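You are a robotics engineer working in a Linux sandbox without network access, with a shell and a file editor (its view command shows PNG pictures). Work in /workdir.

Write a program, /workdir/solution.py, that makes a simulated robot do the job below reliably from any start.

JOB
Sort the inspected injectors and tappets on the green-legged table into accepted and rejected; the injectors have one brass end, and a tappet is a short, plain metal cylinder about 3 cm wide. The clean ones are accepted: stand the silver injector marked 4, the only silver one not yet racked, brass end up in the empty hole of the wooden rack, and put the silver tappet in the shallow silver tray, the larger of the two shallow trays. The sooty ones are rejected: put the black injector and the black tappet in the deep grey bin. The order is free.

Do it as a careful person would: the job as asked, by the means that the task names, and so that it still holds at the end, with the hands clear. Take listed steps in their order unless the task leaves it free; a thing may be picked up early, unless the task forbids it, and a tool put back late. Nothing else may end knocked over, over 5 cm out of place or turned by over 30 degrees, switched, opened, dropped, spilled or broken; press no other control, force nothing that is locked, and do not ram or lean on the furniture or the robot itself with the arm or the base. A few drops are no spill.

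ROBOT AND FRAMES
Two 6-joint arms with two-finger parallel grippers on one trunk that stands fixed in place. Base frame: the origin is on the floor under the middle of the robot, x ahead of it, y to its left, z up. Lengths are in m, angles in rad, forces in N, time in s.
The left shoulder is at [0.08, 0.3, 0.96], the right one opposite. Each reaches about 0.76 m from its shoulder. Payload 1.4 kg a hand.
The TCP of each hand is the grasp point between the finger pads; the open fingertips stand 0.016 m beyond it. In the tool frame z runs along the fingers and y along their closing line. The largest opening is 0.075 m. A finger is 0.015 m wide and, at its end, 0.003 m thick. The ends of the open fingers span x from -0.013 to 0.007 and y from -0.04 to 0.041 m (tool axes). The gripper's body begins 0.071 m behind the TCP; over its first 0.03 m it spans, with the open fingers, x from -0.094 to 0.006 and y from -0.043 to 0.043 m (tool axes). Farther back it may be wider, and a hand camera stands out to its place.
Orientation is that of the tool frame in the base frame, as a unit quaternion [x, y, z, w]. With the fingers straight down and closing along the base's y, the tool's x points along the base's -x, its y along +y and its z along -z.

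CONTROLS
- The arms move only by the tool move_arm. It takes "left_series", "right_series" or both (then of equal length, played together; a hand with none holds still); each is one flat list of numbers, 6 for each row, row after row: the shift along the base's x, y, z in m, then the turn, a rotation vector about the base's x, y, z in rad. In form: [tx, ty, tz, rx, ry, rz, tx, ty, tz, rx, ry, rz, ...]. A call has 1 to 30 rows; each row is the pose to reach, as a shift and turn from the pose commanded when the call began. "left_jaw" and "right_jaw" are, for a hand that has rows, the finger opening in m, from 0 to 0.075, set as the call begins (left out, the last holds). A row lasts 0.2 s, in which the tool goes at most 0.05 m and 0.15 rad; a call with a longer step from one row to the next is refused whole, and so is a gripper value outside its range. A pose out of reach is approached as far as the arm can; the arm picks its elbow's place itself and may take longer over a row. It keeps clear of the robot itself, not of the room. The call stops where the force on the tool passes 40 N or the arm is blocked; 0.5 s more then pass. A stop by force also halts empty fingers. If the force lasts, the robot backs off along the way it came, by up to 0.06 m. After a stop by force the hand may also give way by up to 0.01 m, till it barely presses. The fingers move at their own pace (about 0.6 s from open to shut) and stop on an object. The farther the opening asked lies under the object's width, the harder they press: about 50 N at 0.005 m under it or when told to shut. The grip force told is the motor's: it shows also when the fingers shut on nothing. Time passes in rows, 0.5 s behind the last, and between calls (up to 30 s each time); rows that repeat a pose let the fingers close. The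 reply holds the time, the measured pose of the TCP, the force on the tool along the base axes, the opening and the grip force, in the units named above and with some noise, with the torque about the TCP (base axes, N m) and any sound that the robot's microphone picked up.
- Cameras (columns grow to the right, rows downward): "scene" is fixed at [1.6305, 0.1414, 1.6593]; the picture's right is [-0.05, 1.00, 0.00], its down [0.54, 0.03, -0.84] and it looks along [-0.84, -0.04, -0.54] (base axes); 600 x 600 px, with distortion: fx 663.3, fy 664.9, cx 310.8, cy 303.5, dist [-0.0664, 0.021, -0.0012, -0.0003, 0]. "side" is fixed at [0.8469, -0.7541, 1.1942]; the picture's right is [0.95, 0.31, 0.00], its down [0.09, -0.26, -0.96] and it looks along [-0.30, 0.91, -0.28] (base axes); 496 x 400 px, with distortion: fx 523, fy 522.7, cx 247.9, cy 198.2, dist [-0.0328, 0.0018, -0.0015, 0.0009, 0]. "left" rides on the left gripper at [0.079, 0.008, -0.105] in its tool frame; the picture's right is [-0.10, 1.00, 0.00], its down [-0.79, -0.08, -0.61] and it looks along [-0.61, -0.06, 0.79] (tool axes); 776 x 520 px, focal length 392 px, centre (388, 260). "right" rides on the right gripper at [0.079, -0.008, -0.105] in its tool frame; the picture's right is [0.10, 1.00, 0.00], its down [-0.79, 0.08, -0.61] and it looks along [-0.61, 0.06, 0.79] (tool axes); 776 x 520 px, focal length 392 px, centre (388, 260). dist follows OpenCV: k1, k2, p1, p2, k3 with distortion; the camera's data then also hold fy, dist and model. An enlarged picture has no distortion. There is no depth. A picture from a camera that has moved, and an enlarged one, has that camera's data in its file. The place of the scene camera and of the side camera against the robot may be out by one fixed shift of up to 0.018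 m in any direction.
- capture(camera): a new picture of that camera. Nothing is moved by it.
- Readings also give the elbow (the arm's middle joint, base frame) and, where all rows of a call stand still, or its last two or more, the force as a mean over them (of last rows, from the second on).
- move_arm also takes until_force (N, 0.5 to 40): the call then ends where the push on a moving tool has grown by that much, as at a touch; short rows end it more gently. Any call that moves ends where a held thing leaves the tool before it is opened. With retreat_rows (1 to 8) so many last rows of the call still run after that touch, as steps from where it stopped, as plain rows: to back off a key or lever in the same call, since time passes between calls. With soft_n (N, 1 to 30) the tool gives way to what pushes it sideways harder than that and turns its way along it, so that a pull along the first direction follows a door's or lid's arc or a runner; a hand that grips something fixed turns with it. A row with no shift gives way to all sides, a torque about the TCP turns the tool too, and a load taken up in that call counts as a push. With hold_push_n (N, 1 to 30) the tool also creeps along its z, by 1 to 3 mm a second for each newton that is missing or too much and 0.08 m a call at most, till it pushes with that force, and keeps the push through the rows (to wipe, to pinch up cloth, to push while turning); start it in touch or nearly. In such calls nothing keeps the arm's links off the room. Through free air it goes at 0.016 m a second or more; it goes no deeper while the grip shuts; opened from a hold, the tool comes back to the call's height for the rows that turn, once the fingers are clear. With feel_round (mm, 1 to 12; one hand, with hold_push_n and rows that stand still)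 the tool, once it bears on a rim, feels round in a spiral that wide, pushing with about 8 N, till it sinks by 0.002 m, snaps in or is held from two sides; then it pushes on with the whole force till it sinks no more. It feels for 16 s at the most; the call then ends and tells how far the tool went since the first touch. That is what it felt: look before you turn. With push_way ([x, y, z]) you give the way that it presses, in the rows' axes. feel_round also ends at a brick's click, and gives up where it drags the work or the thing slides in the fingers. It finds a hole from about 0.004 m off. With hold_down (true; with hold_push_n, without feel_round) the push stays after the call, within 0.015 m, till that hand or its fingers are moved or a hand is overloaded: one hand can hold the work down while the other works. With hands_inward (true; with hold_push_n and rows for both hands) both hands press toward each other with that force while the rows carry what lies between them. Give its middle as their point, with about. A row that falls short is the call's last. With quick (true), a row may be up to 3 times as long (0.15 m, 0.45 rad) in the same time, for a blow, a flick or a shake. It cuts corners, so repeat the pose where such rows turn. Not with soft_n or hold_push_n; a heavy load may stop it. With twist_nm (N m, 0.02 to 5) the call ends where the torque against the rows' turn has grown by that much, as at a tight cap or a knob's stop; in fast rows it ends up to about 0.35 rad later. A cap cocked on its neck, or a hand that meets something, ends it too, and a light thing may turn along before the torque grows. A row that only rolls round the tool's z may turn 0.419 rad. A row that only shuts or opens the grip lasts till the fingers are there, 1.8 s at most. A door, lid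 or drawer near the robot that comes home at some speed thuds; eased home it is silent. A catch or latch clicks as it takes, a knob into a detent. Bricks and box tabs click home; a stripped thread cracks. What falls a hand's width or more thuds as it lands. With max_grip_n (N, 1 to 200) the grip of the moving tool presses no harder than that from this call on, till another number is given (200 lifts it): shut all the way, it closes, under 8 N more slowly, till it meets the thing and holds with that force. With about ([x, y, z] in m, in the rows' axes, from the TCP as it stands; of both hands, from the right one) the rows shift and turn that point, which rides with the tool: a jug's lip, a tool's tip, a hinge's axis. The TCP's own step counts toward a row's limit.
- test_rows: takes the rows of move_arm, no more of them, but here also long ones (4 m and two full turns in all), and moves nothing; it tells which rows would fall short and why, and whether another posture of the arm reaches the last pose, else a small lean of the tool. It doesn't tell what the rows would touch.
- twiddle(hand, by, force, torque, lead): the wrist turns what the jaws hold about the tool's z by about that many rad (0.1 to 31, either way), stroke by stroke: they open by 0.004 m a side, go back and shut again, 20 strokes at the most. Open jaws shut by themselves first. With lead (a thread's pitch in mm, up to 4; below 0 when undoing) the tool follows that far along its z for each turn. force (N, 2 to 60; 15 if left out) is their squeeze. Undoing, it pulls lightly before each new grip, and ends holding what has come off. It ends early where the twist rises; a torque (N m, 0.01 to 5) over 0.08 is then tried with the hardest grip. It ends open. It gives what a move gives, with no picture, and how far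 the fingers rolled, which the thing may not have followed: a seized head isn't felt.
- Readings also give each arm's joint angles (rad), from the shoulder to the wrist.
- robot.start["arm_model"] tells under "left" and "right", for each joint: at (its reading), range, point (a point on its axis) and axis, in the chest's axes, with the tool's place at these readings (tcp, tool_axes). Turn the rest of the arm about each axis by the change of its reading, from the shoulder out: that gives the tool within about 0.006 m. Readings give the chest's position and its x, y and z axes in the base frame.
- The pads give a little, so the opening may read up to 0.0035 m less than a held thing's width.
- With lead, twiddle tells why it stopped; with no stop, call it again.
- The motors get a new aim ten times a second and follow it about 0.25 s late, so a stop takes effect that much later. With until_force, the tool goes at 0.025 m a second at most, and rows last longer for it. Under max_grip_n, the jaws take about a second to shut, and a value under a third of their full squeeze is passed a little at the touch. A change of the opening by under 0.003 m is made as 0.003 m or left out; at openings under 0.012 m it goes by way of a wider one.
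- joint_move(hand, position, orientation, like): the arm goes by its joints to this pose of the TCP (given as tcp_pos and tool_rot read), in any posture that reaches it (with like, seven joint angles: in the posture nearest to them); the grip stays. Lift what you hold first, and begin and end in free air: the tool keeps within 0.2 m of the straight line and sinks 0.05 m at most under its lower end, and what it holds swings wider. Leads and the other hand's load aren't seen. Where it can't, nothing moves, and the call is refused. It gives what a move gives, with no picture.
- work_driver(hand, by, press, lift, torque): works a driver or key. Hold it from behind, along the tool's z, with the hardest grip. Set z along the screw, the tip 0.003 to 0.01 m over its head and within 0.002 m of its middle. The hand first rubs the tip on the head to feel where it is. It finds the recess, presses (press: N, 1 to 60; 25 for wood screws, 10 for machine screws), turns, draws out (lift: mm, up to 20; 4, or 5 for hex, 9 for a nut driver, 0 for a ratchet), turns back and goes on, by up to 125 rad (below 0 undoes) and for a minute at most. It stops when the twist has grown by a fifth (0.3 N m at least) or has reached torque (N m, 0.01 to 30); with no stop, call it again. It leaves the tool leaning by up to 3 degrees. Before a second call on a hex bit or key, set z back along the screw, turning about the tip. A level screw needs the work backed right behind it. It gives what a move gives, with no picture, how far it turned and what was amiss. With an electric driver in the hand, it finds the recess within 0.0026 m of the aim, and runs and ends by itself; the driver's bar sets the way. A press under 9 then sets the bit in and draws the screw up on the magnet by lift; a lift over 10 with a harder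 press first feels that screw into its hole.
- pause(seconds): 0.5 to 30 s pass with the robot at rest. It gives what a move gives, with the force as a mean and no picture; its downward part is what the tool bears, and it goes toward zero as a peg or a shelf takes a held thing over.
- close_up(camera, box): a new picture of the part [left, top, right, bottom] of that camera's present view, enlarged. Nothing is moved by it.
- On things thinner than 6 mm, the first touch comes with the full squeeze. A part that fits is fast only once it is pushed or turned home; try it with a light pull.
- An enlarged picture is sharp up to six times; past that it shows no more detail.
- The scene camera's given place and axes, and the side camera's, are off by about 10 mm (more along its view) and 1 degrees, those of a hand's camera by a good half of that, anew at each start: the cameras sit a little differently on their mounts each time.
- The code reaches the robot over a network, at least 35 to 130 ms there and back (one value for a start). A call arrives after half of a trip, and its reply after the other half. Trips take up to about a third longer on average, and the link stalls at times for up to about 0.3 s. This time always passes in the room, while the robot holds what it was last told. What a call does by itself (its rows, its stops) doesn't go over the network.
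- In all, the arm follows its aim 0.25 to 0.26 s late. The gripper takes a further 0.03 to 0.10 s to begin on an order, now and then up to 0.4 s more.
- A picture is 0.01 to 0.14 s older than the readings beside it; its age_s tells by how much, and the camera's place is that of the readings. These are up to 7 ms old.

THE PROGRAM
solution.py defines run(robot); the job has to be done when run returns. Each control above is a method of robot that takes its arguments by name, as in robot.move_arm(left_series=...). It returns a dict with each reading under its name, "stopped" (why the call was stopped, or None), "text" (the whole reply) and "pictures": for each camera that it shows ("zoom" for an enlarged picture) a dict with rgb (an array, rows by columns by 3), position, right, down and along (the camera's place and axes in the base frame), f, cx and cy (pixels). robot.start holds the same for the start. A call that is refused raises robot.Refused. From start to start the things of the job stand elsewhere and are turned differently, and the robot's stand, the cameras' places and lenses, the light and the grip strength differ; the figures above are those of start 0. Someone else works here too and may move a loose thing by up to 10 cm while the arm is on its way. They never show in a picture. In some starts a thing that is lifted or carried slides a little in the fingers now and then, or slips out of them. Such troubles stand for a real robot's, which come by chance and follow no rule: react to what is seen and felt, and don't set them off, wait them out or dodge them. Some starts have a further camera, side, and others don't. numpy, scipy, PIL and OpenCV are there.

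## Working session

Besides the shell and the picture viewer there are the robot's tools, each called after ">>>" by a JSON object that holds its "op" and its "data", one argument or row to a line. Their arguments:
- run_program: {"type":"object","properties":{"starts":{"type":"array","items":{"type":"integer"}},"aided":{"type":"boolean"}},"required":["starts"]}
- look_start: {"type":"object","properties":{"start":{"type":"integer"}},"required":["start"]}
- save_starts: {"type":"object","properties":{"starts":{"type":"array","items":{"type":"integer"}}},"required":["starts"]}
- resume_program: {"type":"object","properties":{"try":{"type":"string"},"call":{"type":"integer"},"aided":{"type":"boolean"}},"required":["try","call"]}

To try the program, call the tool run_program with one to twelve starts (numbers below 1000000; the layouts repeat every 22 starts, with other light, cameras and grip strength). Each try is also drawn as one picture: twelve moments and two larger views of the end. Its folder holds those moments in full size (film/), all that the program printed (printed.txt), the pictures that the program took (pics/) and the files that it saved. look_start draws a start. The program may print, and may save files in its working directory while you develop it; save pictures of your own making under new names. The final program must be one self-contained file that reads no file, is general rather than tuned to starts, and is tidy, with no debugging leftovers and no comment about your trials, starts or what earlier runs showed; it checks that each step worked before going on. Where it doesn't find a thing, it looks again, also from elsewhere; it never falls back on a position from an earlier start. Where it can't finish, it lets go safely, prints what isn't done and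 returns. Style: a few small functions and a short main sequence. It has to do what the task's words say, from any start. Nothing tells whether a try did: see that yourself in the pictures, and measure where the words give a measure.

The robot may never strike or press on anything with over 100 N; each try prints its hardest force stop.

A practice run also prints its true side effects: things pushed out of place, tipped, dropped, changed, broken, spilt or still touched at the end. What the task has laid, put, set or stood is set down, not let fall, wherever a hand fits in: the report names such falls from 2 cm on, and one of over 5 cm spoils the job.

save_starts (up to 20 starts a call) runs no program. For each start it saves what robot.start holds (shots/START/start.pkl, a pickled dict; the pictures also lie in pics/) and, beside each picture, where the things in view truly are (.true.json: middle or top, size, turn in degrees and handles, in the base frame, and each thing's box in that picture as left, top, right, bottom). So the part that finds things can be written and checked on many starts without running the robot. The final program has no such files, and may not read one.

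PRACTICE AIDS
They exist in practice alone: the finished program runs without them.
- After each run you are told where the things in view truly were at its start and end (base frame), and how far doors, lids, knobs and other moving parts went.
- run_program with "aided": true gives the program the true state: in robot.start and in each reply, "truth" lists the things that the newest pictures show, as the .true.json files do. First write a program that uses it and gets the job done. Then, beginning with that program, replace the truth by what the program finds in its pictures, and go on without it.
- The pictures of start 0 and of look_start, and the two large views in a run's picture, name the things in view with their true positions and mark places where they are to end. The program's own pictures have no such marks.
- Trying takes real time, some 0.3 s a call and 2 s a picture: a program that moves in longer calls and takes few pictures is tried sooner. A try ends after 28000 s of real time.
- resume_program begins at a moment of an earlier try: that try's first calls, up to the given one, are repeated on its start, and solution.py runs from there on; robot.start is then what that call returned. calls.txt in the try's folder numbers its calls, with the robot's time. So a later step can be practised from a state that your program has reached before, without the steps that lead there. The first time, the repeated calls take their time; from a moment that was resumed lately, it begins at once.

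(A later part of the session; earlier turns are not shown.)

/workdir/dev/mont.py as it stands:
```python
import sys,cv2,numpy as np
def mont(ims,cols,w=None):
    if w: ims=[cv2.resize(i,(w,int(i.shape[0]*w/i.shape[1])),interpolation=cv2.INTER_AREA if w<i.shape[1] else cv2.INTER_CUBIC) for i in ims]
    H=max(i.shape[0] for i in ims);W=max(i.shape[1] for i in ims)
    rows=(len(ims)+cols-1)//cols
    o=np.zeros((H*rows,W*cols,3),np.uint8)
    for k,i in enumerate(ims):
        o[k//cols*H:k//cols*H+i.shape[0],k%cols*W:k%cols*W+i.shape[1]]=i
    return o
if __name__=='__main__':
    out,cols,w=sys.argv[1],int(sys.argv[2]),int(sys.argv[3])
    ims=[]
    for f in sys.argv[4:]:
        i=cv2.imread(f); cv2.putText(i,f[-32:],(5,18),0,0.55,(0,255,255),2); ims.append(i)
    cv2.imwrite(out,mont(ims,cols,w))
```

View /workdir/out/m0.png

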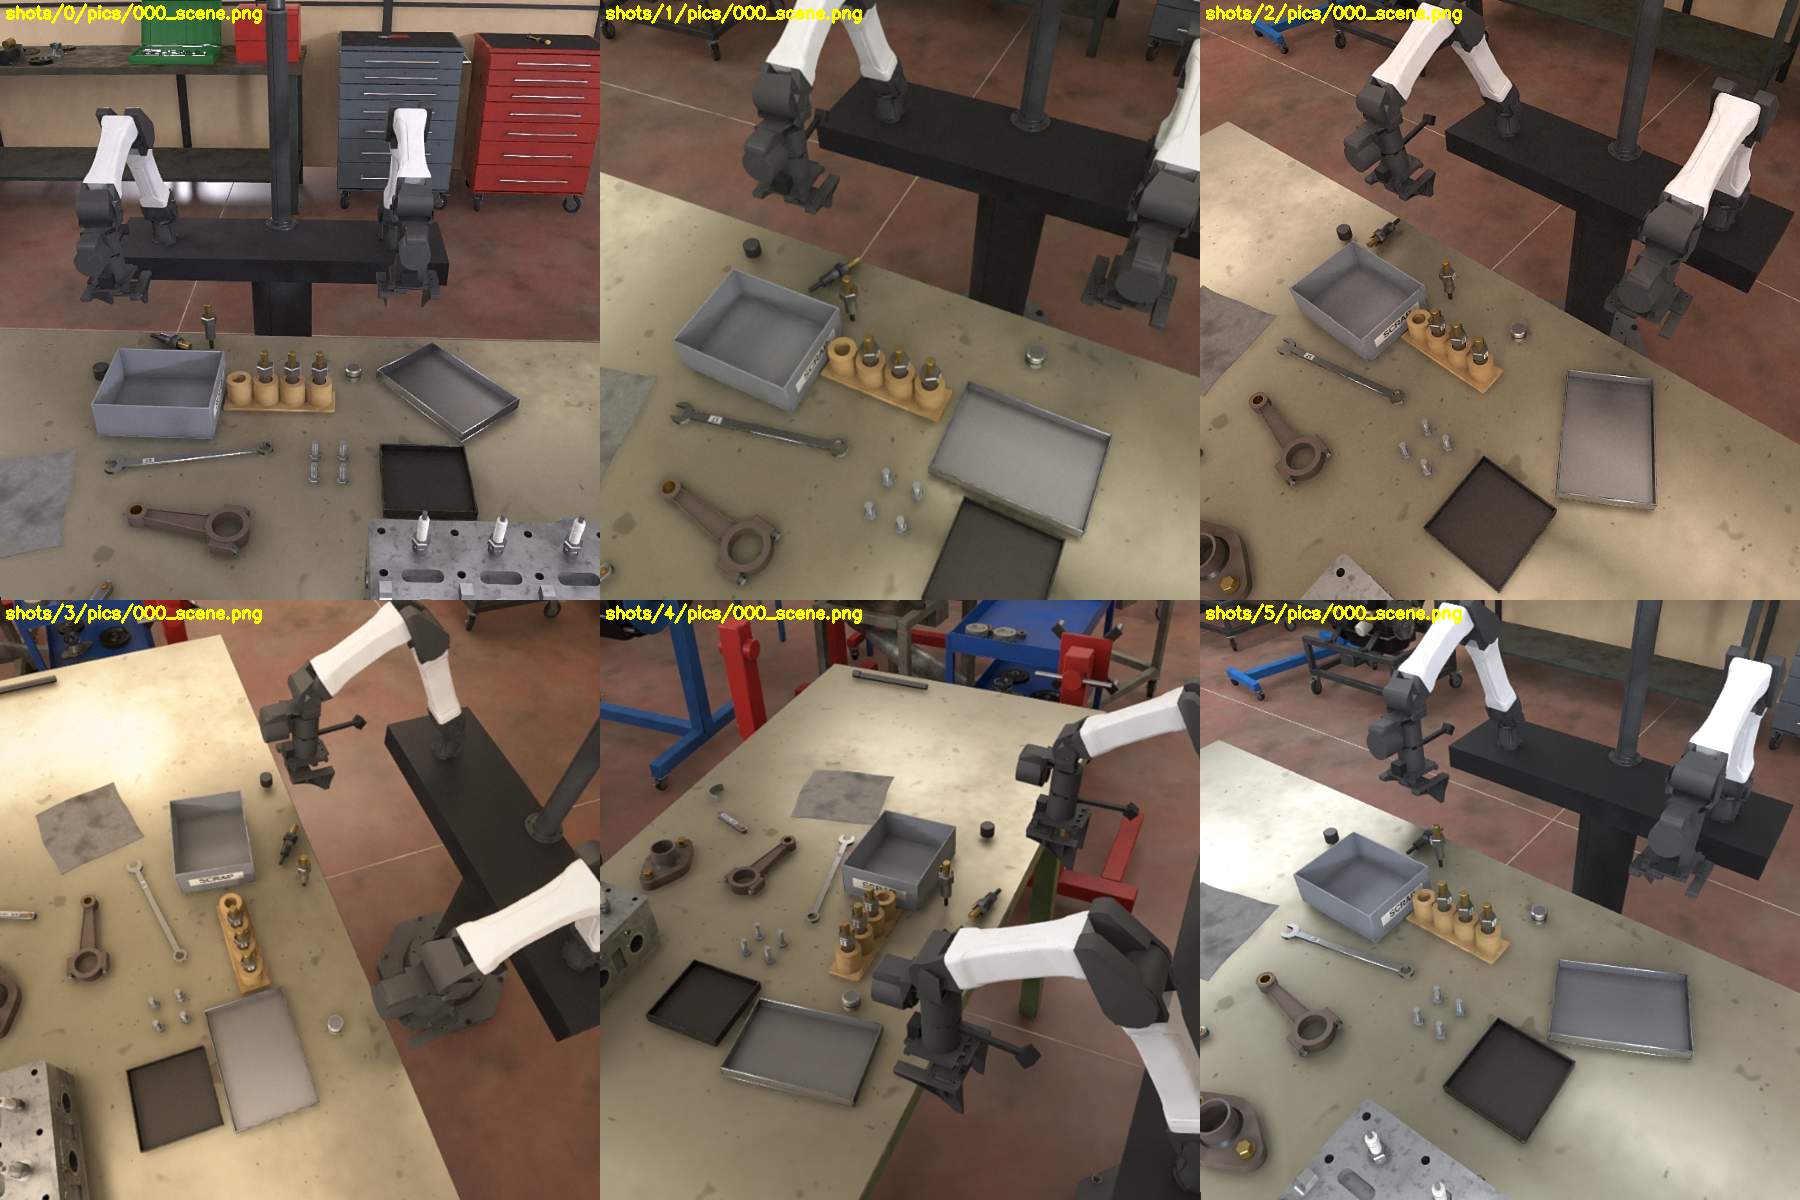

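View /workdir/out/m1.png

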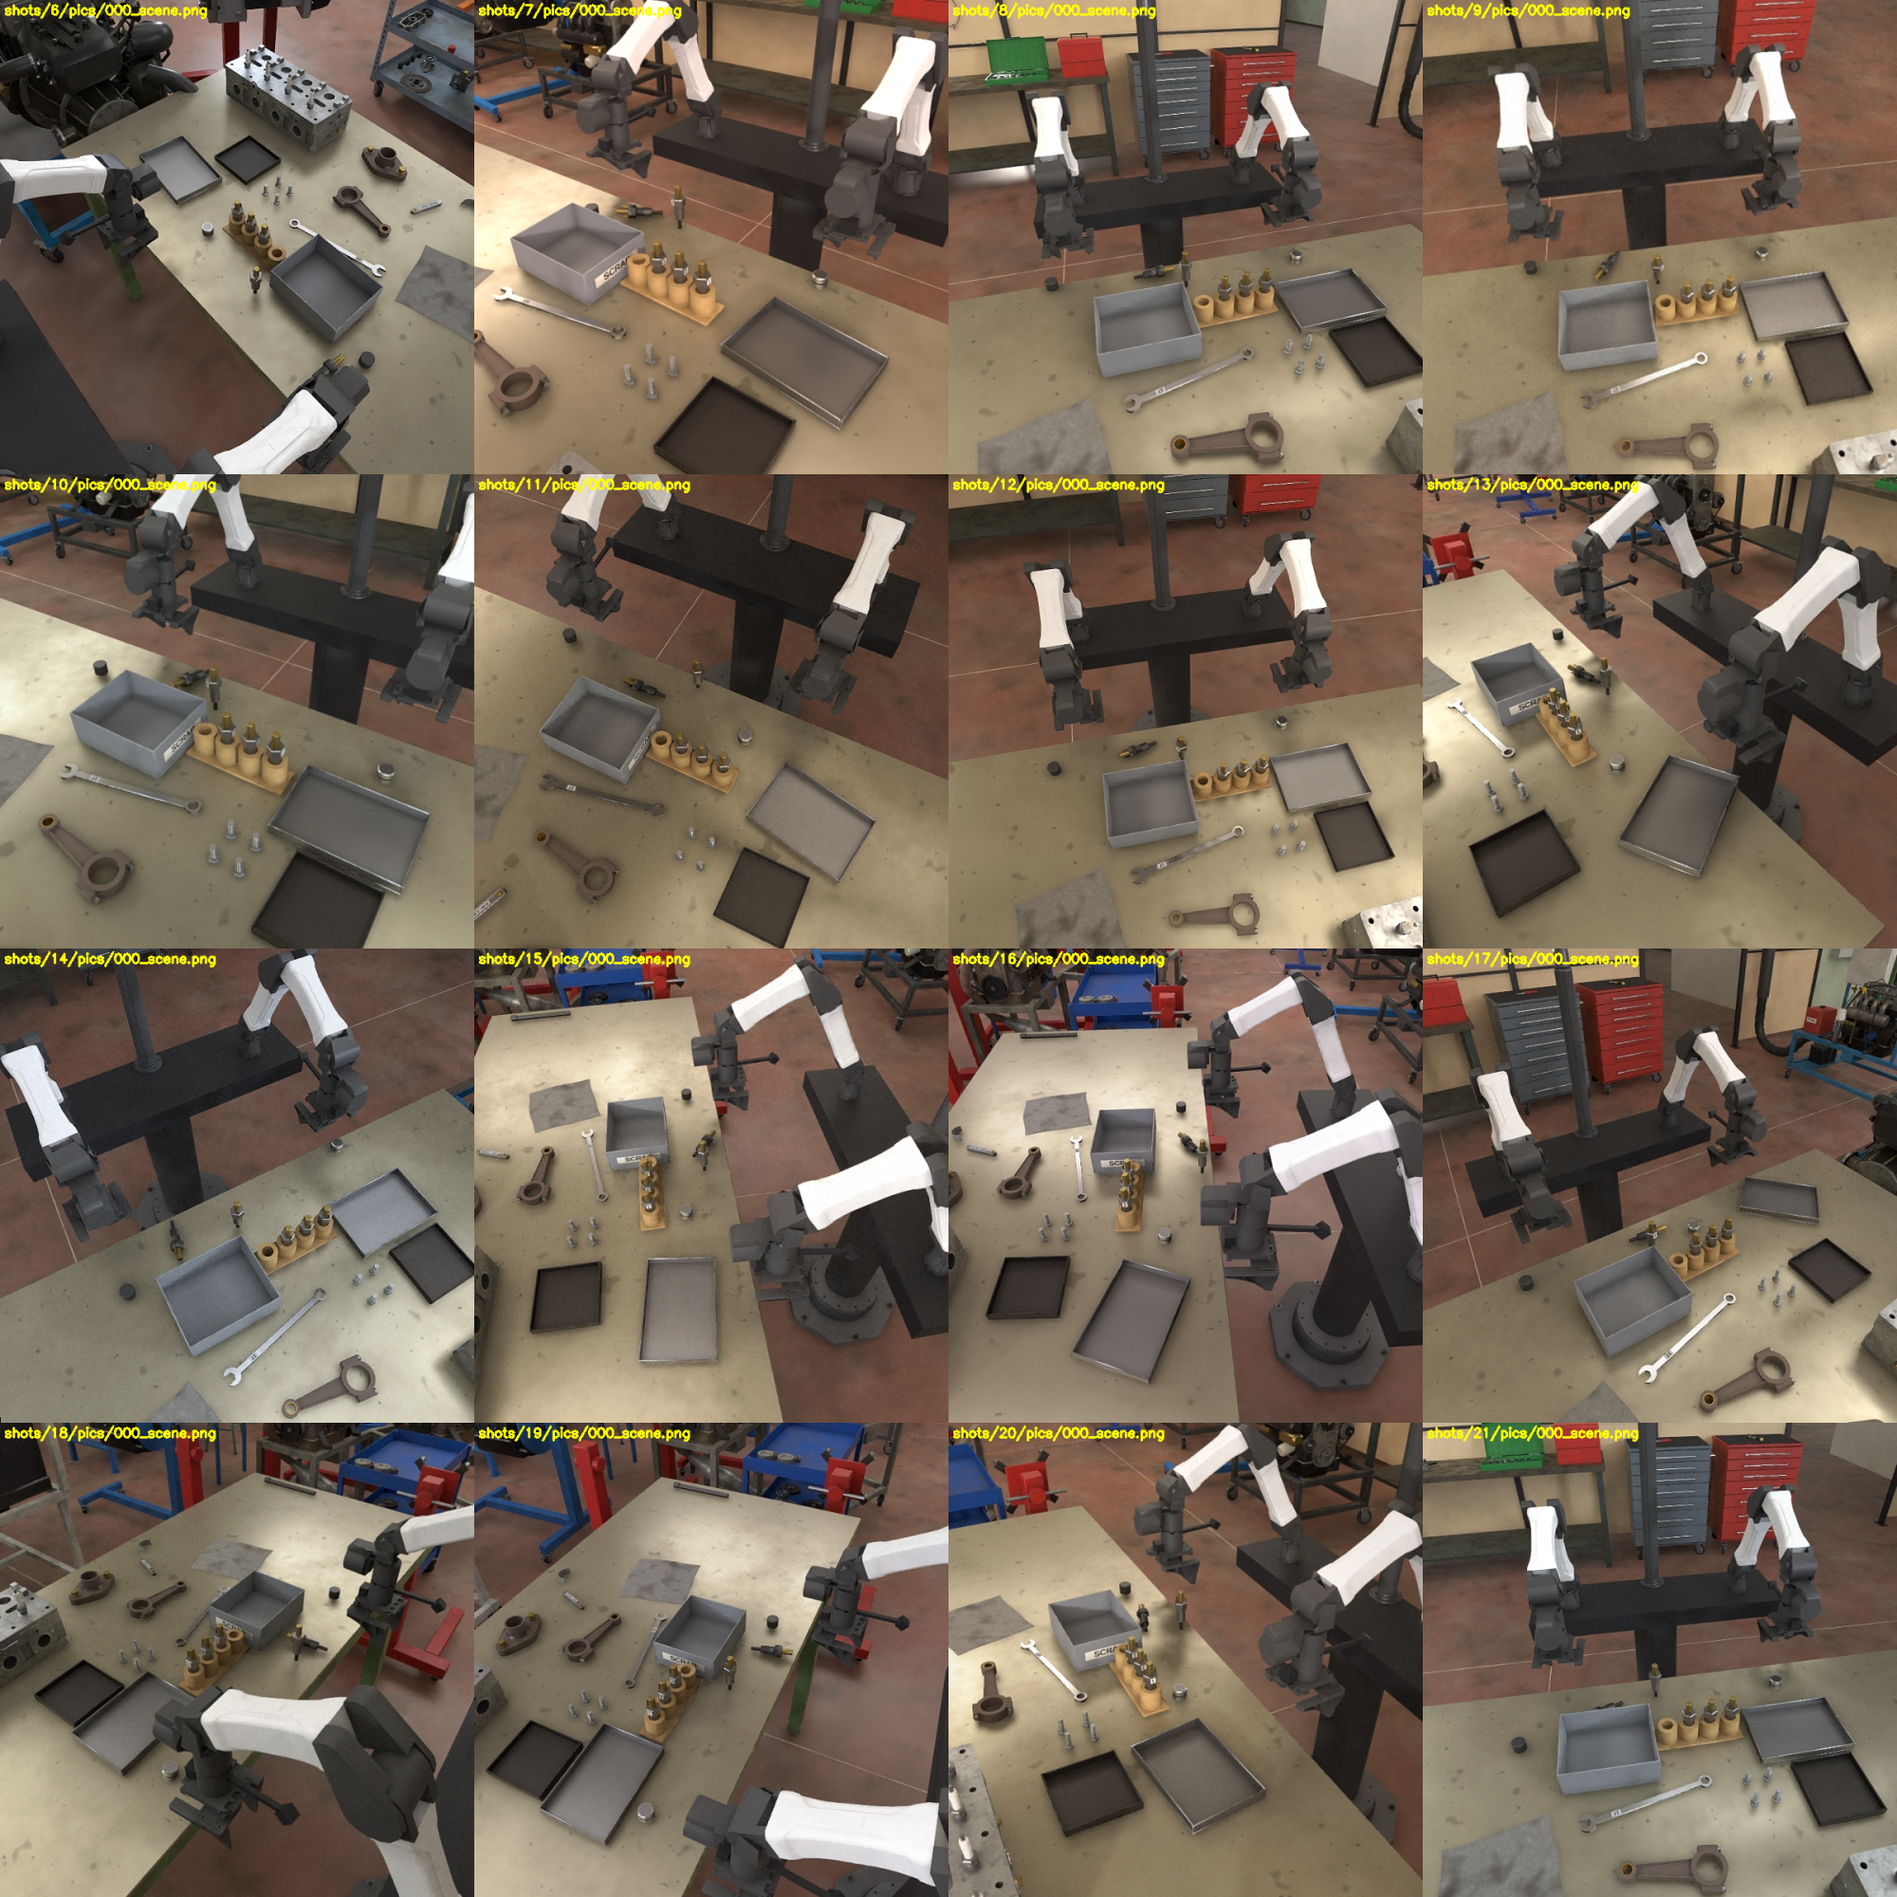

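```bash
cd /workdir; cat > dev/tab2.py <<'E'
import json
for s in range(40):
    t=json.load(open(f'shots/{s}/pics/000_scene.true.json'))['things']
    o={}
    for x in t:
        c=x.get('centre',x.get('top'))
        if x['name']=='diesel injector' and c[2]>0.905: continue
        o[x['name']]=(c,x['yaw'])
    f=lambda n:"%.3f %6.3f %4d"%(o[n][0][0],o[n][0][1],o[n][1]) if n in o else '-'*17
    print('%2d'%s,' | '.join(f(n) for n in ['diesel injector','injector rack','sooty injector','sooty tappet','parts bin','bucket tappet','tappet tray']), o['parts bin'][0][2])
E
python3 dev/tab2.py
```

```text
 0 0.530 -0.097   -2 | 0.690  0.055  -90 | 0.527 -0.181   61 | 0.633 -0.292 -170 | 0.715 -0.150 -180 | 0.616  0.189 -135 | 0.654  0.360 -141 0.885
 1 0.603 -0.101 -109 | 0.690  0.005  -90 | 0.538 -0.171  153 | 0.544 -0.340  -18 | 0.715 -0.200 -180 | 0.557  0.199  -14 | 0.720  0.230  -90 0.885
 2 0.590 -0.035 -163 | 0.690  0.055  -90 | 0.544 -0.268    8 | 0.597 -0.339   86 | 0.715 -0.150 -180 | 0.583  0.128  -11 | 0.660  0.367 -151 0.885
 3 0.529 -0.038  -41 | 0.690  0.055  -90 | 0.531 -0.142 -126 | 0.522 -0.342 -114 | 0.689 -0.190  172 | 0.573  0.270 -140 | 0.720  0.280  -90 0.885
 4 0.594 -0.093   -2 | 0.690  0.055  -90 | 0.521 -0.113   78 | 0.596 -0.337   -5 | 0.715 -0.150 -180 | 0.647  0.204  -99 | 0.672  0.324    8 0.885
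 5 0.562 -0.137   62 | 0.690  0.005  -90 | 0.524 -0.211  174 | 0.627 -0.394 -108 | 0.715 -0.200 -180 | 0.580  0.115   15 | 0.681  0.332  -65 0.885
 6 0.599  0.009   46 | 0.690  0.105  -90 | 0.576 -0.233   -5 | 0.661 -0.277   90 | 0.715 -0.100 -180 | 0.626  0.221   90 | 0.706  0.451   84 0.885
 7 0.504 -0.067   67 | 0.690  0.055  -90 | 0.518 -0.170  -52 | 0.576 -0.263 -158 | 0.715 -0.150 -180 | 0.508  0.268   15 | 0.693  0.324  -97 0.885
 8 0.575 -0.030   12 | 0.690  0.055  -90 | 0.517 -0.101   91 | 0.494 -0.358    1 | 0.715 -0.150 -180 | 0.555  0.280  -32 | 0.720  0.280  -90 0.885
 9 0.598 -0.022  136 | 0.690  0.055  -90 | 0.528 -0.142  -37 | 0.507 -0.338  -71 | 0.715 -0.150 -180 | 0.559  0.256 -120 | 0.720  0.280  -90 0.885
10 0.582 -0.068   55 | 0.690  0.055  -90 | 0.529 -0.162  -20 | 0.605 -0.366   16 | 0.715 -0.150 -180 | 0.590  0.296 -138 | 0.720  0.280  -90 0.885
11 0.507  0.027    1 | 0.690  0.105  -90 | 0.572 -0.080  -87 | 0.519 -0.328 -102 | 0.715 -0.100 -180 | 0.586  0.184 -110 | 0.700  0.381   78 0.885
12 0.595 -0.051   40 | 0.690  0.055  -90 | 0.547 -0.161  -75 | 0.563 -0.380  122 | 0.715 -0.150 -180 | 0.542  0.240   92 | 0.720  0.280  -90 0.885
13 0.540 -0.071   57 | 0.690  0.005  -90 | 0.557 -0.164  -69 | 0.526 -0.395  -99 | 0.715 -0.200 -180 | 0.645  0.157  -10 | 0.604  0.322   31 0.885
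14 0.582 -0.031  -14 | 0.690  0.055  -90 | 0.548 -0.173  -14 | 0.610 -0.314  156 | 0.715 -0.150 -180 | 0.507  0.305  -82 | 0.720  0.280  -90 0.885
15 0.547 -0.063  -88 | 0.690  0.005  -90 | 0.537 -0.148 -131 | 0.565 -0.369   25 | 0.715 -0.200 -180 | 0.608  0.073    1 | 0.644  0.309  -97 0.885
16 0.509 -0.044 -126 | 0.690  0.055  -90 | 0.538 -0.149  -58 | 0.559 -0.341 -176 | 0.715 -0.150 -180 | 0.605  0.180   86 | 0.661  0.375   69 0.885
17 0.597 -0.084   98 | 0.690  0.005  -90 | 0.545 -0.068   83 | 0.536 -0.388    2 | 0.715 -0.200 -180 | 0.591  0.048   -8 | 0.625  0.335 -136 0.885
18 0.550 -0.126  -44 | 0.690  0.005  -90 | 0.554 -0.183   11 | 0.599 -0.408  152 | 0.715 -0.200 -180 | 0.576  0.281  -88 | 0.720  0.230  -90 0.885
19 0.642 -0.096   47 | ----------------- | 0.592 -0.245 -169 | 0.627 -0.348  155 | 0.765 -0.200 -180 | 0.659  0.257  147 | 0.770  0.230  -90 0.885
20 0.510 -0.106  -46 | 0.690  0.055  -90 | 0.580 -0.176 -106 | 0.566 -0.336   62 | 0.715 -0.150 -180 | 0.626  0.127   83 | 0.695  0.340  -84 0.885
21 0.546 -0.073    5 | 0.690  0.005  -90 | 0.585 -0.207  -63 | 0.659 -0.401  -16 | 0.715 -0.200 -180 | 0.564  0.243 -121 | 0.720  0.230  -90 0.885
22 0.530 -0.097   -2 | 0.690  0.055  -90 | 0.527 -0.181   61 | 0.633 -0.292 -170 | 0.715 -0.150 -180 | 0.616  0.189 -135 | 0.654  0.360 -141 0.885
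23 0.603 -0.101 -109 | 0.690  0.005  -90 | 0.538 -0.171  153 | 0.544 -0.340  -18 | 0.715 -0.200 -180 | 0.557  0.199  -14 | 0.720  0.230  -90 0.885
24 0.590 -0.035 -163 | 0.690  0.055  -90 | 0.544 -0.268    8 | 0.597 -0.339   86 | 0.715 -0.150 -180 | 0.583  0.128  -11 | 0.660  0.367 -151 0.885
25 0.529 -0.038  -41 | 0.690  0.055  -90 | 0.531 -0.142 -126 | 0.522 -0.342 -114 | 0.689 -0.190  172 | 0.573  0.270 -140 | 0.720  0.280  -90 0.885
26 0.594 -0.093   -2 | 0.690  0.055  -90 | 0.521 -0.113   78 | 0.596 -0.337   -5 | 0.715 -0.150 -180 | 0.647  0.204  -99 | 0.672  0.324    8 0.885
27 0.562 -0.137   62 | 0.690  0.005  -90 | 0.524 -0.211  174 | 0.627 -0.394 -108 | 0.715 -0.200 -180 | 0.580  0.115   15 | 0.681  0.332  -65 0.885
28 0.599  0.009   46 | 0.690  0.105  -90 | 0.576 -0.233   -5 | 0.661 -0.277   90 | 0.715 -0.100 -180 | 0.626  0.221   90 | 0.706  0.451   84 0.885
29 0.504 -0.067   67 | 0.690  0.055  -90 | 0.518 -0.170  -52 | 0.576 -0.263 -158 | 0.715 -0.150 -180 | 0.508  0.268   15 | 0.693  0.324  -97 0.885
30 0.575 -0.030   12 | 0.690  0.055  -90 | 0.517 -0.101   91 | 0.494 -0.358    1 | 0.715 -0.150 -180 | 0.555  0.280  -32 | 0.720  0.280  -90 0.885
31 0.598 -0.022  136 | 0.690  0.055  -90 | 0.528 -0.142  -37 | 0.507 -0.338  -71 | 0.715 -0.150 -180 | 0.559  0.256 -120 | 0.720  0.280  -90 0.885
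32 0.582 -0.068   55 | 0.690  0.055  -90 | 0.529 -0.162  -20 | 0.605 -0.366   16 | 0.715 -0.150 -180 | 0.590  0.296 -138 | 0.720  0.280  -90 0.885
33 0.507  0.027    1 | 0.690  0.105  -90 | 0.572 -0.080  -87 | 0.519 -0.328 -102 | 0.715 -0.100 -180 | 0.586  0.184 -110 | 0.700  0.381   78 0.885
34 0.595 -0.051   40 | 0.690  0.055  -90 | 0.547 -0.161  -75 | 0.563 -0.380  122 | 0.715 -0.150 -180 | 0.542  0.240   92 | 0.720  0.280  -90 0.885
35 0.540 -0.071   57 | 0.690  0.005  -90 | 0.557 -0.164  -69 | 0.526 -0.395  -99 | 0.715 -0.200 -180 | 0.645  0.157  -10 | 0.604  0.322   31 0.885
36 0.582 -0.031  -14 | 0.690  0.055  -90 | 0.548 -0.173  -14 | 0.610 -0.314  156 | 0.715 -0.150 -180 | 0.507  0.305  -82 | 0.720  0.280  -90 0.885
37 0.547 -0.063  -88 | 0.690  0.005  -90 | 0.537 -0.148 -131 | 0.565 -0.369   25 | 0.715 -0.200 -180 | 0.608  0.073    1 | 0.644  0.309  -97 0.885
38 0.509 -0.044 -126 | 0.690  0.055  -90 | 0.538 -0.149  -58 | 0.559 -0.341 -176 | 0.715 -0.150 -180 | 0.605  0.180   86 | 0.661  0.375   69 0.885
39 0.597 -0.084   98 | 0.690  0.005  -90 | 0.545 -0.068   83 | 0.536 -0.388    2 | 0.715 -0.200 -180 | 0.591  0.048   -8 | 0.625  0.335 -136 0.885
```

```bash
cd /workdir; cat > solution.py <<'E'
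import numpy as np, pickle
def proj(p,X):
    d=np.asarray(X)-p['position']
    z=d@p['along']
    return np.array([p['cx']+p['f']*(d@p['right'])/z,p['cy']+p['f']*(d@p['down'])/z]),z
def run(robot):
    T=robot.start['truth']
    print(type(T), T if not isinstance(T,dict) else T.keys())
    things=T if isinstance(T,list) else T['scene']
    if isinstance(things,dict): things=things['things']
    for cam in ['side','scene']:
        p=robot.start['pictures'][cam]
        for t in things:
            if t['name'] in('diesel injector',) and t['centre'][2]>0.905: continue
            if t['name'] in('parts bin','tappet tray') or 'centre' not in t: continue
            u,z=proj(p,t['centre'])
            h=max(t['size'])*0.65*p['f']/z
            h=max(h,40)
            try:
                r=robot.close_up(camera=cam,box=[int(u[0]-h),int(u[1]-h),int(u[0]+h),int(u[1]+h)])
                z=r['pictures']['zoom']
                print(cam,t['name'],h,{k:(v.shape if k=='rgb' else v) for k,v in z.items()}, r.keys(), r.get('time'))
            except robot.Refused as e: print(e)
    r=robot.capture(camera='left'); print(r['text'], r.keys())
    r=robot.test_rows(right_series=[0.3,0.28,0.05,0,0,0]); print(r)
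E
```

```text
(no output)
```

>>> {"op": "run_program", "data": {
  "starts": [7],
  "aided": true
}}

```text
start 7: the program ran to its end; ended at 2 s after 12 calls; force stops 0; side effects: none; picture: runs/003_start7/film.png
truly, at the start (base frame, m): diesel injector middle [0.504, -0.067, 0.902], turned 67.0 degrees; injector rack fourth hole top [0.69, -0.017, 0.855], turned -90.0 degrees; bucket tappet middle [0.508, 0.268, 0.862], turned 15.0 degrees; tappet tray middle [0.693, 0.324, 0.861], turned -97.0 degrees; sooty injector middle [0.518, -0.17, 0.864], turned -52.0 degrees; parts bin middle [0.715, -0.15, 0.885], turned -180.0 degrees; sooty tappet middle [0.576, -0.263, 0.862], turned -158.0 degrees; diesel injector middle [0.69, 0.127, 0.908], turned 180.0 degrees; diesel injector middle [0.69, 0.079, 0.908], turned -180.0 degrees; injector rack middle [0.69, 0.055, 0.875], turned -90.0 degrees; diesel injector middle [0.69, 0.031, 0.908], turned -180.0 degrees
truly, at the end (base frame, m): diesel injector middle [0.504, -0.067, 0.902], turned 67.0 degrees; injector rack fourth hole top [0.69, -0.017, 0.855], turned -90.0 degrees; bucket tappet middle [0.508, 0.268, 0.862], turned 15.0 degrees; tappet tray middle [0.693, 0.324, 0.861], turned -97.0 degrees; sooty injector middle [0.518, -0.17, 0.864], turned -52.0 degrees; parts bin middle [0.715, -0.15, 0.885], turned -180.0 degrees; sooty tappet middle [0.576, -0.263, 0.862], turned -158.0 degrees; diesel injector middle [0.69, 0.127, 0.908], turned 180.0 degrees; diesel injector middle [0.69, 0.079, 0.908], turned -180.0 degrees; injector rack middle [0.69, 0.055, 0.875], turned -90.0 degrees; diesel injector middle [0.69, 0.031, 0.908], turned -180.0 degrees
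ped', 'text', '7.36 times; it has an f, cx and cy of its own', 'truth', 'pictures']) None
scene injector rack 92.94000076074708 {'position': array([1.1892, 0.4982, 1.4482]), 'right': array([-0.5389,  0.8424,  0.    ]), 'down': array([ 0.4987,  0.319 , -0.806 ]), 'along': array([-0.6789, -0.4343, -0.592 ]), 'f': 1992.5, 'cx': 541.5, 'cy': 136.9, 'age_s': 0.026, 'rgb': (600, 600, 3)} dict_keys(['stopped', 'text', '3.20 times; it has an f, cx and cy of its own', 'truth', 'pictures']) None
taken dict_keys(['stopped', 'text', 'taken', 'truth', 'pictures'])
{'stopped': None, 'text': 'right hand would fall short: row 1 (row 1: joint 4 at its end (1 is at the shoulder); short by 0.266 m and 0.0 rad; no clear posture reaches the last pose from here)', 'right hand would fall short': 'row 1 (row 1: joint 4 at its end (1 is at the shoulder); short by 0.266 m and 0.0 rad; no clear posture reaches the last pose from here)', 'truth': [{'name': 'diesel injector', 'centre': [0.504, -0.067, 0.902], 'size': [0.031, 0.027, 0.105], 'yaw': 67.0, 'tilt': 0, 'foot_top_z': [0.85, 0.955]}, {'name': 'injector rack fourth hole', 'top': [0.69, -0.017, 0.855], 'size': [0.025, 0.025], 'yaw': -90.0}, {'name': 'bucket tappet', 'centre': [0.508, 0.268, 0.862], 'size': [0.031, 0.031, 0.025], 'yaw': 15.0, 'tilt': 0, 'foot_top_z': [0.85, 0.875]}, {'name': 'tappet tray', 'centre': [0.693, 0.324, 0.861], 'size': [0.22, 0.15, 0.022], 'yaw': -97.0, 'tilt': 0, 'foot_top_z': [0.85, 0.872]}, {'name': 'sooty injector', 'centre': [0.518, -0.17, 0.864], 'size': [0.106, 0.031, 0.028], 'yaw': -52.0, 'tilt': 0, 'foot_top_z': [0.85, 0.878]}, {'name': 'parts bin', 'centre': [0.715, -0.15, 0.885], 'size': [0.16, 0.2, 0.07], 'yaw': -180.0, 'tilt': 0, 'foot_top_z': [0.85, 0.92]}, {'name': 'sooty tappet', 'centre': [0.576, -0.263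, 0.862], 'size': [0.031, 0.031, 0.025], 'yaw': -158.0, 'tilt': 0, 'foot_top_z': [0.85, 0.875]}, {'name': 'diesel injector', 'centre': [0.69, 0.127, 0.908], 'size': [0.031, 0.027, 0.105], 'yaw': 180.0, 'tilt': 0, 'foot_top_z': [0.856, 0.961]}, {'name': 'diesel injector', 'centre': [0.69, 0.079, 0.908], 'size': [0.031, 0.027, 0.105], 'yaw': -180.0, 'tilt': 0, 'foot_top_z': [0.856, 0.961]}, {'name': 'injector rack', 'centre': [0.69, 0.055, 0.875], 'size': [0.2, 0.06, 0.05], 'yaw': -90.0, 'tilt': 0, 'foot_top_z': [0.85, 0.9]}, {'name': 'diesel injector', 'centre': [0.69, 0.031, 0.908], 'size': [0.031, 0.027, 0.105], 'yaw': -180.0, 'tilt': 0, 'foot_top_z': [0.856, 0.961]}], 'pictures': {}}
```

```bash
cd /workdir; ls -R runs/003_start7 | head -60; cat runs/003_start7/calls.txt; python3 dev/mont.py out/m0.png 5 400 $(ls runs/003_start7/pics/*zoom*.png); cut -c1-330 runs/003_start7/printed.txt
```

```text
runs/003_start7:
calls.txt
film
film.png
pics
printed.txt
solution.py

runs/003_start7/film:
00_0s.png
01_0s.png
02_0s.png
03_0s.png
04_0s.png
05_0s.png
06_2s.png
07_2s.png
08_2s.png
09_2s.png
10_2s.png
11_2s.png

runs/003_start7/pics:
000_left.json
000_left.png
000_right.json
000_right.png
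000_scene.json
000_scene.png
000_side.json
000_side.png
001_zoom.json
001_zoom.png
002_zoom.json
002_zoom.png
003_zoom.json
003_zoom.png
004_zoom.json
004_zoom.png
005_zoom.json
005_zoom.png
006_zoom.json
006_zoom.png
007_zoom.json
007_zoom.png
008_zoom.json
008_zoom.png
009_zoom.json
009_zoom.png
010_zoom.json
010_zoom.png
011_left.json
011_left.png
1 0.1 s close_up
2 0.3 s close_up
3 0.4 s close_up
4 0.5 s close_up
5 0.7 s close_up
6 0.8 s close_up
7 0.9 s close_up
8 1.1 s close_up
9 1.2 s close_up
10 1.4 s close_up
11 1.5 s capture
12 1.6 s test_rows
<class 'list'> [{'name': 'diesel injector', 'centre': [0.504, -0.067, 0.902], 'size': [0.031, 0.027, 0.105], 'yaw': 67.0, 'tilt': 0, 'foot_top_z': [0.85, 0.955]}, {'name': 'injector rack fourth hole', 'top': [0.69, -0.017, 0.855], 'size': [0.025, 0.025], 'yaw': -90.0}, {'name': 'bucket tappet', 'centre': [0.508, 0.268, 0.862], '
side diesel injector 45.60099355800812 {'position': array([ 0.5507, -0.8115,  1.1534]), 'right': array([0.9983, 0.058 , 0.    ]), 'down': array([ 0.0126, -0.2169, -0.9761]), 'along': array([-0.0566,  0.9745, -0.2172]), 'f': 2256.9, 'cx': 258.4, 'cy': -42.3, 'age_s': 0.029, 'rgb': (394, 496, 3)} dict_keys(['stopped', 'text', '4.3
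side bucket tappet 40 {'position': array([ 0.5507, -0.8115,  1.1534]), 'right': array([0.9983, 0.058 , 0.    ]), 'down': array([ 0.0126, -0.2169, -0.9761]), 'along': array([-0.0566,  0.9745, -0.2172]), 'f': 2572.6, 'cx': 203.2, 'cy': 84.7, 'age_s': 0.026, 'rgb': (394, 496, 3)} dict_keys(['stopped', 'text', '4.92 times; it has an
side sooty injector 52.235539524701196 {'position': array([ 0.5507, -0.8115,  1.1534]), 'right': array([0.9983, 0.058 , 0.    ]), 'down': array([ 0.0126, -0.2169, -0.9761]), 'along': array([-0.0566,  0.9745, -0.2172]), 'f': 1966.9, 'cx': 236.5, 'cy': -210.3, 'age_s': 0.023, 'rgb': (394, 496, 3)} dict_keys(['stopped', 'text', '3.
side sooty tappet 40 {'position': array([ 0.5507, -0.8115,  1.1534]), 'right': array([0.9983, 0.058 , 0.    ]), 'down': array([ 0.0126, -0.2169, -0.9761]), 'along': array([-0.0566,  0.9745, -0.2172]), 'f': 2546.1, 'cx': 7.8, 'cy': -511.7, 'age_s': 0.02, 'rgb': (394, 496, 3)} dict_keys(['stopped', 'text', '4.87 times; it has an f
side injector rack 75.79808589487254 {'position': array([ 0.5507, -0.8115,  1.1534]), 'right': array([0.9983, 0.058 , 0.    ]), 'down': array([ 0.0126, -0.2169, -0.9761]), 'along': array([-0.0566,  0.9745, -0.2172]), 'f': 1357.2, 'cx': -39.2, 'cy': 67.9, 'age_s': 0.027, 'rgb': (394, 496, 3)} dict_keys(['stopped', 'text', '2.60 t
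scene diesel injector 41.088650333756604 {'position': array([1.1892, 0.4982, 1.4482]), 'right': array([-0.5389,  0.8424,  0.    ]), 'down': array([ 0.4987,  0.319 , -0.806 ]), 'along': array([-0.6789, -0.4343, -0.592 ]), 'f': 4541.3, 'cx': 773.7, 'cy': 660.9, 'age_s': 0.032, 'rgb': (600, 600, 3)} dict_keys(['stopped', 'text', '7
scene bucket tappet 40 {'position': array([1.1892, 0.4982, 1.4482]), 'right': array([-0.5389,  0.8424,  0.    ]), 'down': array([ 0.4987,  0.319 , -0.806 ]), 'along': array([-0.6789, -0.4343, -0.592 ]), 'f': 4623.2, 'cx': -581.7, 'cy': -2.3, 'age_s': 0.039, 'rgb': (600, 600, 3)} dict_keys(['stopped', 'text', '7.43 times; it has 
scene sooty injector 40 {'position': array([1.1892, 0.4982, 1.4482]), 'right': array([-0.5389,  0.8424,  0.    ]), 'down': array([ 0.4987,  0.319 , -0.806 ]), 'along': array([-0.6789, -0.4343, -0.592 ]), 'f': 4633.0, 'cx': 1157.2, 'cy': 631.5, 'age_s': 0.022, 'rgb': (600, 600, 3)} dict_keys(['stopped', 'text', '7.44 times; it ha
scene sooty tappet 40 {'position': array([1.1892, 0.4982, 1.4482]), 'right': array([-0.5389,  0.8424,  0.    ]), 'down': array([ 0.4987,  0.319 , -0.806 ]), 'along': array([-0.6789, -0.4343, -0.592 ]), 'f': 4584.3, 'cx': 1617.6, 'cy': 621.4, 'age_s': 0.029, 'rgb': (600, 600, 3)} dict_keys(['stopped', 'text', '7.36 times; it has 
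scene injector rack 92.94000076074708 {'position': array([1.1892, 0.4982, 1.4482]), 'right': array([-0.5389,  0.8424,  0.    ]), 'down': array([ 0.4987,  0.319 , -0.806 ]), 'along': array([-0.6789, -0.4343, -0.592 ]), 'f': 1992.5, 'cx': 541.5, 'cy': 136.9, 'age_s': 0.026, 'rgb': (600, 600, 3)} dict_keys(['stopped', 'text', '3.20
taken dict_keys(['stopped', 'text', 'taken', 'truth', 'pictures'])
{'stopped': None, 'text': 'right hand would fall short: row 1 (row 1: joint 4 at its end (1 is at the shoulder); short by 0.266 m and 0.0 rad; no clear posture reaches the last pose from here)', 'right hand would fall short': 'row 1 (row 1: joint 4 at its end (1 is at the shoulder); short by 0.266 m and 0.0 rad; no clear posture
```

View /workdir/out/m0.png

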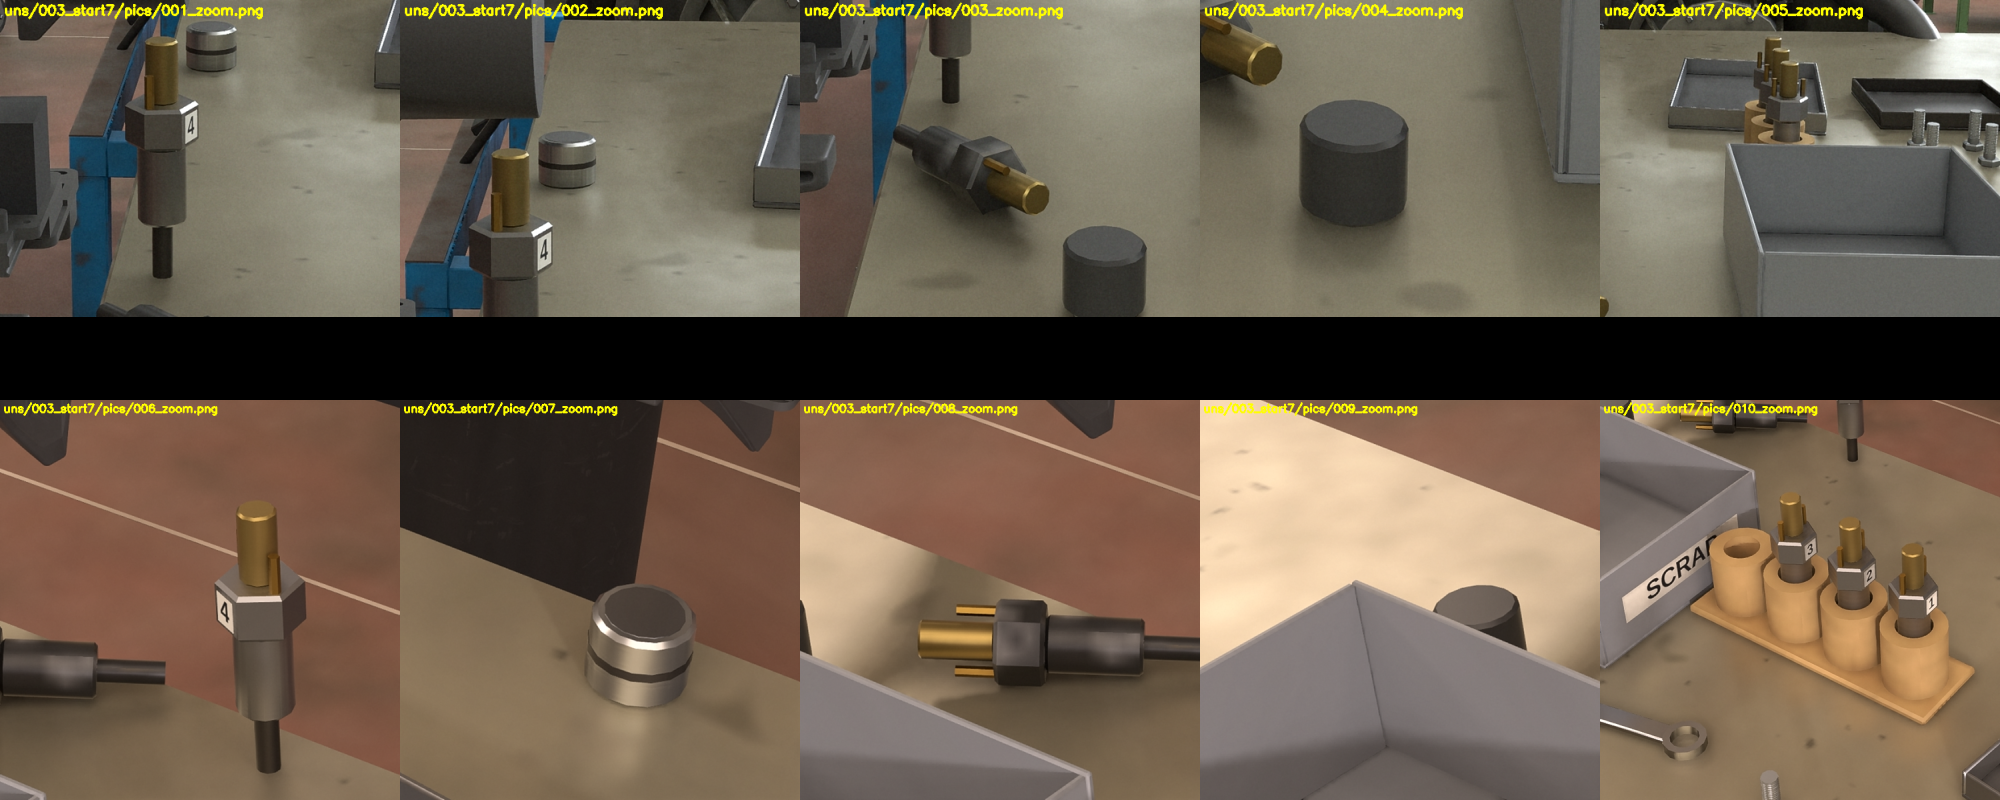

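```bash
cd /workdir; cat > dev/kin.py <<'E'
import numpy as np, pickle
from scipy.spatial.transform import Rotation as Rot
def rot(v): return Rot.from_rotvec(v).as_matrix()
def rv(R): return Rot.from_matrix(R).as_rotvec()
class Kin:
    def __init__(s,m,chest=(0,0,.96)):
        k=[0,1,3,4,5,6]
        s.at=np.array(m['at'])[k]; s.rng=np.array(m['range'])[k]; s.pt=np.array(m['point'])[k]+chest; s.ax=np.array(m['axis'])[k]
        s.ax/=np.linalg.norm(s.ax,axis=1)[:,None]
        s.tcp=np.array(m['tcp'])+chest; s.R=Rot.from_matrix(np.array(m['tool_axes']).T).as_matrix()
    def fk(s,q):
        R=np.eye(3);t=np.zeros(3);A=[];P=[]
        for a,p,d in zip(s.ax,s.pt,q-s.at):
            A.append(R@a);P.append(R@p+t)
            r=rot(a*d); t=t+R@(p-r@p); R=R@r
        return R@s.tcp+t,R@s.R,np.array(A),np.array(P)
    def ik(s,p,R,q=None,m=0.05):
        q=s.at.copy() if q is None else q.copy()
        for i in range(60):
            pp,RR,A,P=s.fk(q)
            e=np.r_[p-pp,0.3*rv(R@RR.T)]
            if np.linalg.norm(e)<3e-4: return q
            J=np.r_[np.cross(A,pp-P).T,0.3*A.T]
            dq=np.linalg.solve(J.T@J+1e-4*np.eye(6),J.T@e)
            q=np.clip(q+dq*min(1,0.4/abs(dq).max()),s.rng[:,0]+m,s.rng[:,1]-m)
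        return None
DOWN=np.diag([-1.,1,-1])
def tool(yaw,pitch,roll=0):
    return rot([0,0,yaw])@rot([0,-pitch,0])@DOWN@rot([0,0,roll])
if __name__=='__main__':
    d=pickle.load(open('shots/0/start.pkl','rb'))
    K=Kin(d['arm_model']['right'])
    print(K.pt, K.tcp)
    print('tool frame pts',(K.pt-K.tcp)@K.R)
    print(np.linalg.norm(np.diff(K.pt,axis=0),axis=1))
    for z in [0.87,0.92,0.95,1.0,1.1]:
      for roll in [0,45,90]:
        out=[]
        for th in range(0,91,10):
            best=0
            for r in np.arange(0.76,0.3,-0.005):
                q=K.ik(np.array([0.06+r,-0.3,z]),tool(0,np.radians(th),np.radians(roll)))
                if q is not None and q[2]>0.3: best=r;break
            out.append('%.3f'%best)
        print(z,roll,out, q)
E
time python3 dev/kin.py
python3 - <<'E'
import cv2
a=cv2.imread('/workdir/runs/003_start7/pics/001_zoom.png'); b=cv2.imread('/workdir/runs/003_start7/pics/010_zoom.png')
a=cv2.resize(a[20:370,120:300],None,fx=3,fy=3,interpolation=cv2.INTER_CUBIC)
b=cv2.resize(b[120:500,120:580],None,fx=2.5,fy=2.5,interpolation=cv2.INTER_CUBIC)
import sys; sys.path.insert(0,'/workdir/dev')
import numpy as np
o=np.zeros((1050,540+1150,3),np.uint8); o[:,:540]=a; o[:950,540:]=b
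cv2.imwrite('/workdir/out/m0.png',o)
E
```

```text
[[ 0.06   -0.3     0.9191]
 [ 0.08   -0.3001  0.96  ]
 [ 0.1985 -0.3008  1.1959]
 [ 0.4407 -0.3021  1.1255]
 [ 0.4808 -0.3024  1.0519]
 [ 0.4416 -0.3019  1.0162]] [ 0.3988 -0.3011  0.8849]
tool frame pts [[ 3.38492736e-01  1.50462565e-03 -3.71038232e-02]
 [ 3.18141721e-01  1.66391049e-03 -7.78301146e-02]
 [ 1.97617337e-01  2.45773525e-03 -3.12701979e-01]
 [-4.39675123e-02  5.65312622e-04 -2.40232197e-01]
 [-8.34328071e-02 -2.41465127e-04 -1.66293711e-01]
 [-4.39274212e-02  4.36941214e-05 -1.30929560e-01]]
[0.04552823 0.26399157 0.25222746 0.08381563 0.05302245]
0.87 0 ['0.460', '0.510', '0.550', '0.595', '0.640', '0.680', '0.715', '0.745', '0.760', '0.760'] [-5.36928610e-05  1.42983373e+00  7.16925392e-01 -5.76007194e-01
  1.57081742e+00  6.11937839e-05]
0.87 45 ['0.475', '0.520', '0.565', '0.610', '0.650', '0.690', '0.720', '0.750', '0.760', '0.760'] [-0.05234278  1.4748617   0.67627136 -0.58033146  1.51853751  0.78546051]
0.87 90 ['0.505', '0.550', '0.595', '0.640', '0.680', '0.710', '0.740', '0.760', '0.760', '0.760'] [-0.07397456  1.58856092  0.56704583 -0.58478749  1.49691891  1.57085627]
0.92 0 ['0.430', '0.490', '0.535', '0.580', '0.625', '0.670', '0.705', '0.740', '0.760', '0.760'] [-5.37040182e-05  1.31519382e+00  7.47344593e-01 -4.91763685e-01
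  1.57081741e+00  6.11894931e-05]
0.92 45 ['0.445', '0.500', '0.545', '0.590', '0.635', '0.680', '0.715', '0.745', '0.760', '0.760'] [-0.05233761  1.34714417  0.73443657 -0.51080804  1.51856146  0.78546164]
0.92 90 ['0.475', '0.535', '0.580', '0.625', '0.665', '0.705', '0.735', '0.755', '0.760', '0.760'] [-0.07397036  1.42759723  0.6960327  -0.55282304  1.49693832  1.570858  ]
0.95 0 ['0.405', '0.470', '0.520', '0.565', '0.615', '0.660', '0.700', '0.730', '0.755', '0.760'] [-5.37043780e-05  1.26423274e+00  7.28962893e-01 -4.22410532e-01
  1.57081741e+00  6.11889329e-05]
0.95 45 ['0.415', '0.485', '0.535', '0.580', '0.625', '0.670', '0.705', '0.740', '0.760', '0.760'] [-0.05234066  1.29052268  0.72770114 -0.44744357  1.51854767  0.78546262]
0.95 90 ['0.445', '0.515', '0.565', '0.610', '0.655', '0.695', '0.730', '0.755', '0.760', '0.760'] [-0.07397391  1.35612939  0.72021986 -0.50554853  1.49692192  1.57086039]
1.0 0 ['0.330', '0.425', '0.490', '0.540', '0.590', '0.635', '0.680', '0.720', '0.745', '0.760'] [-5.37043105e-05  1.21678748e+00  6.24157817e-01 -2.70165671e-01
  1.57081741e+00  6.11878118e-05]
1.0 45 ['0.340', '0.440', '0.505', '0.555', '0.600', '0.650', '0.690', '0.725', '0.750', '0.760'] [-0.05234128  1.23073362  0.64742911 -0.30738686  1.5185451   0.78546397]
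1.0 90 ['0.370', '0.475', '0.540', '0.590', '0.635', '0.680', '0.715', '0.745', '0.760', '0.760'] [-0.07397545  1.26898609  0.69479948 -0.39299091  1.4969148   1.5708624 ]
1.1 0 ['0.000', '0.000', '0.330', '0.455', '0.515', '0.570', '0.625', '0.670', '0.710', '0.740'] [-5.34817756e-05  1.10768234e+00  4.38749594e-01  2.42151256e-02
  1.57081763e+00  6.11707632e-05]
1.1 45 ['0.000', '0.000', '0.360', '0.470', '0.530', '0.585', '0.640', '0.685', '0.720', '0.745'] [-0.05368779  1.15836755  0.39092293  0.02139818  1.51722223  0.78547654]
1.1 90 ['0.000', '0.000', '0.420', '0.515', '0.570', '0.625', '0.670', '0.705', '0.735', '0.755'] [-0.07456783  1.24406738  0.34612114 -0.01956393  1.4964426   1.57090456]
real	0m53.489s
user	0m52.917s
sys	0m0.138s
```

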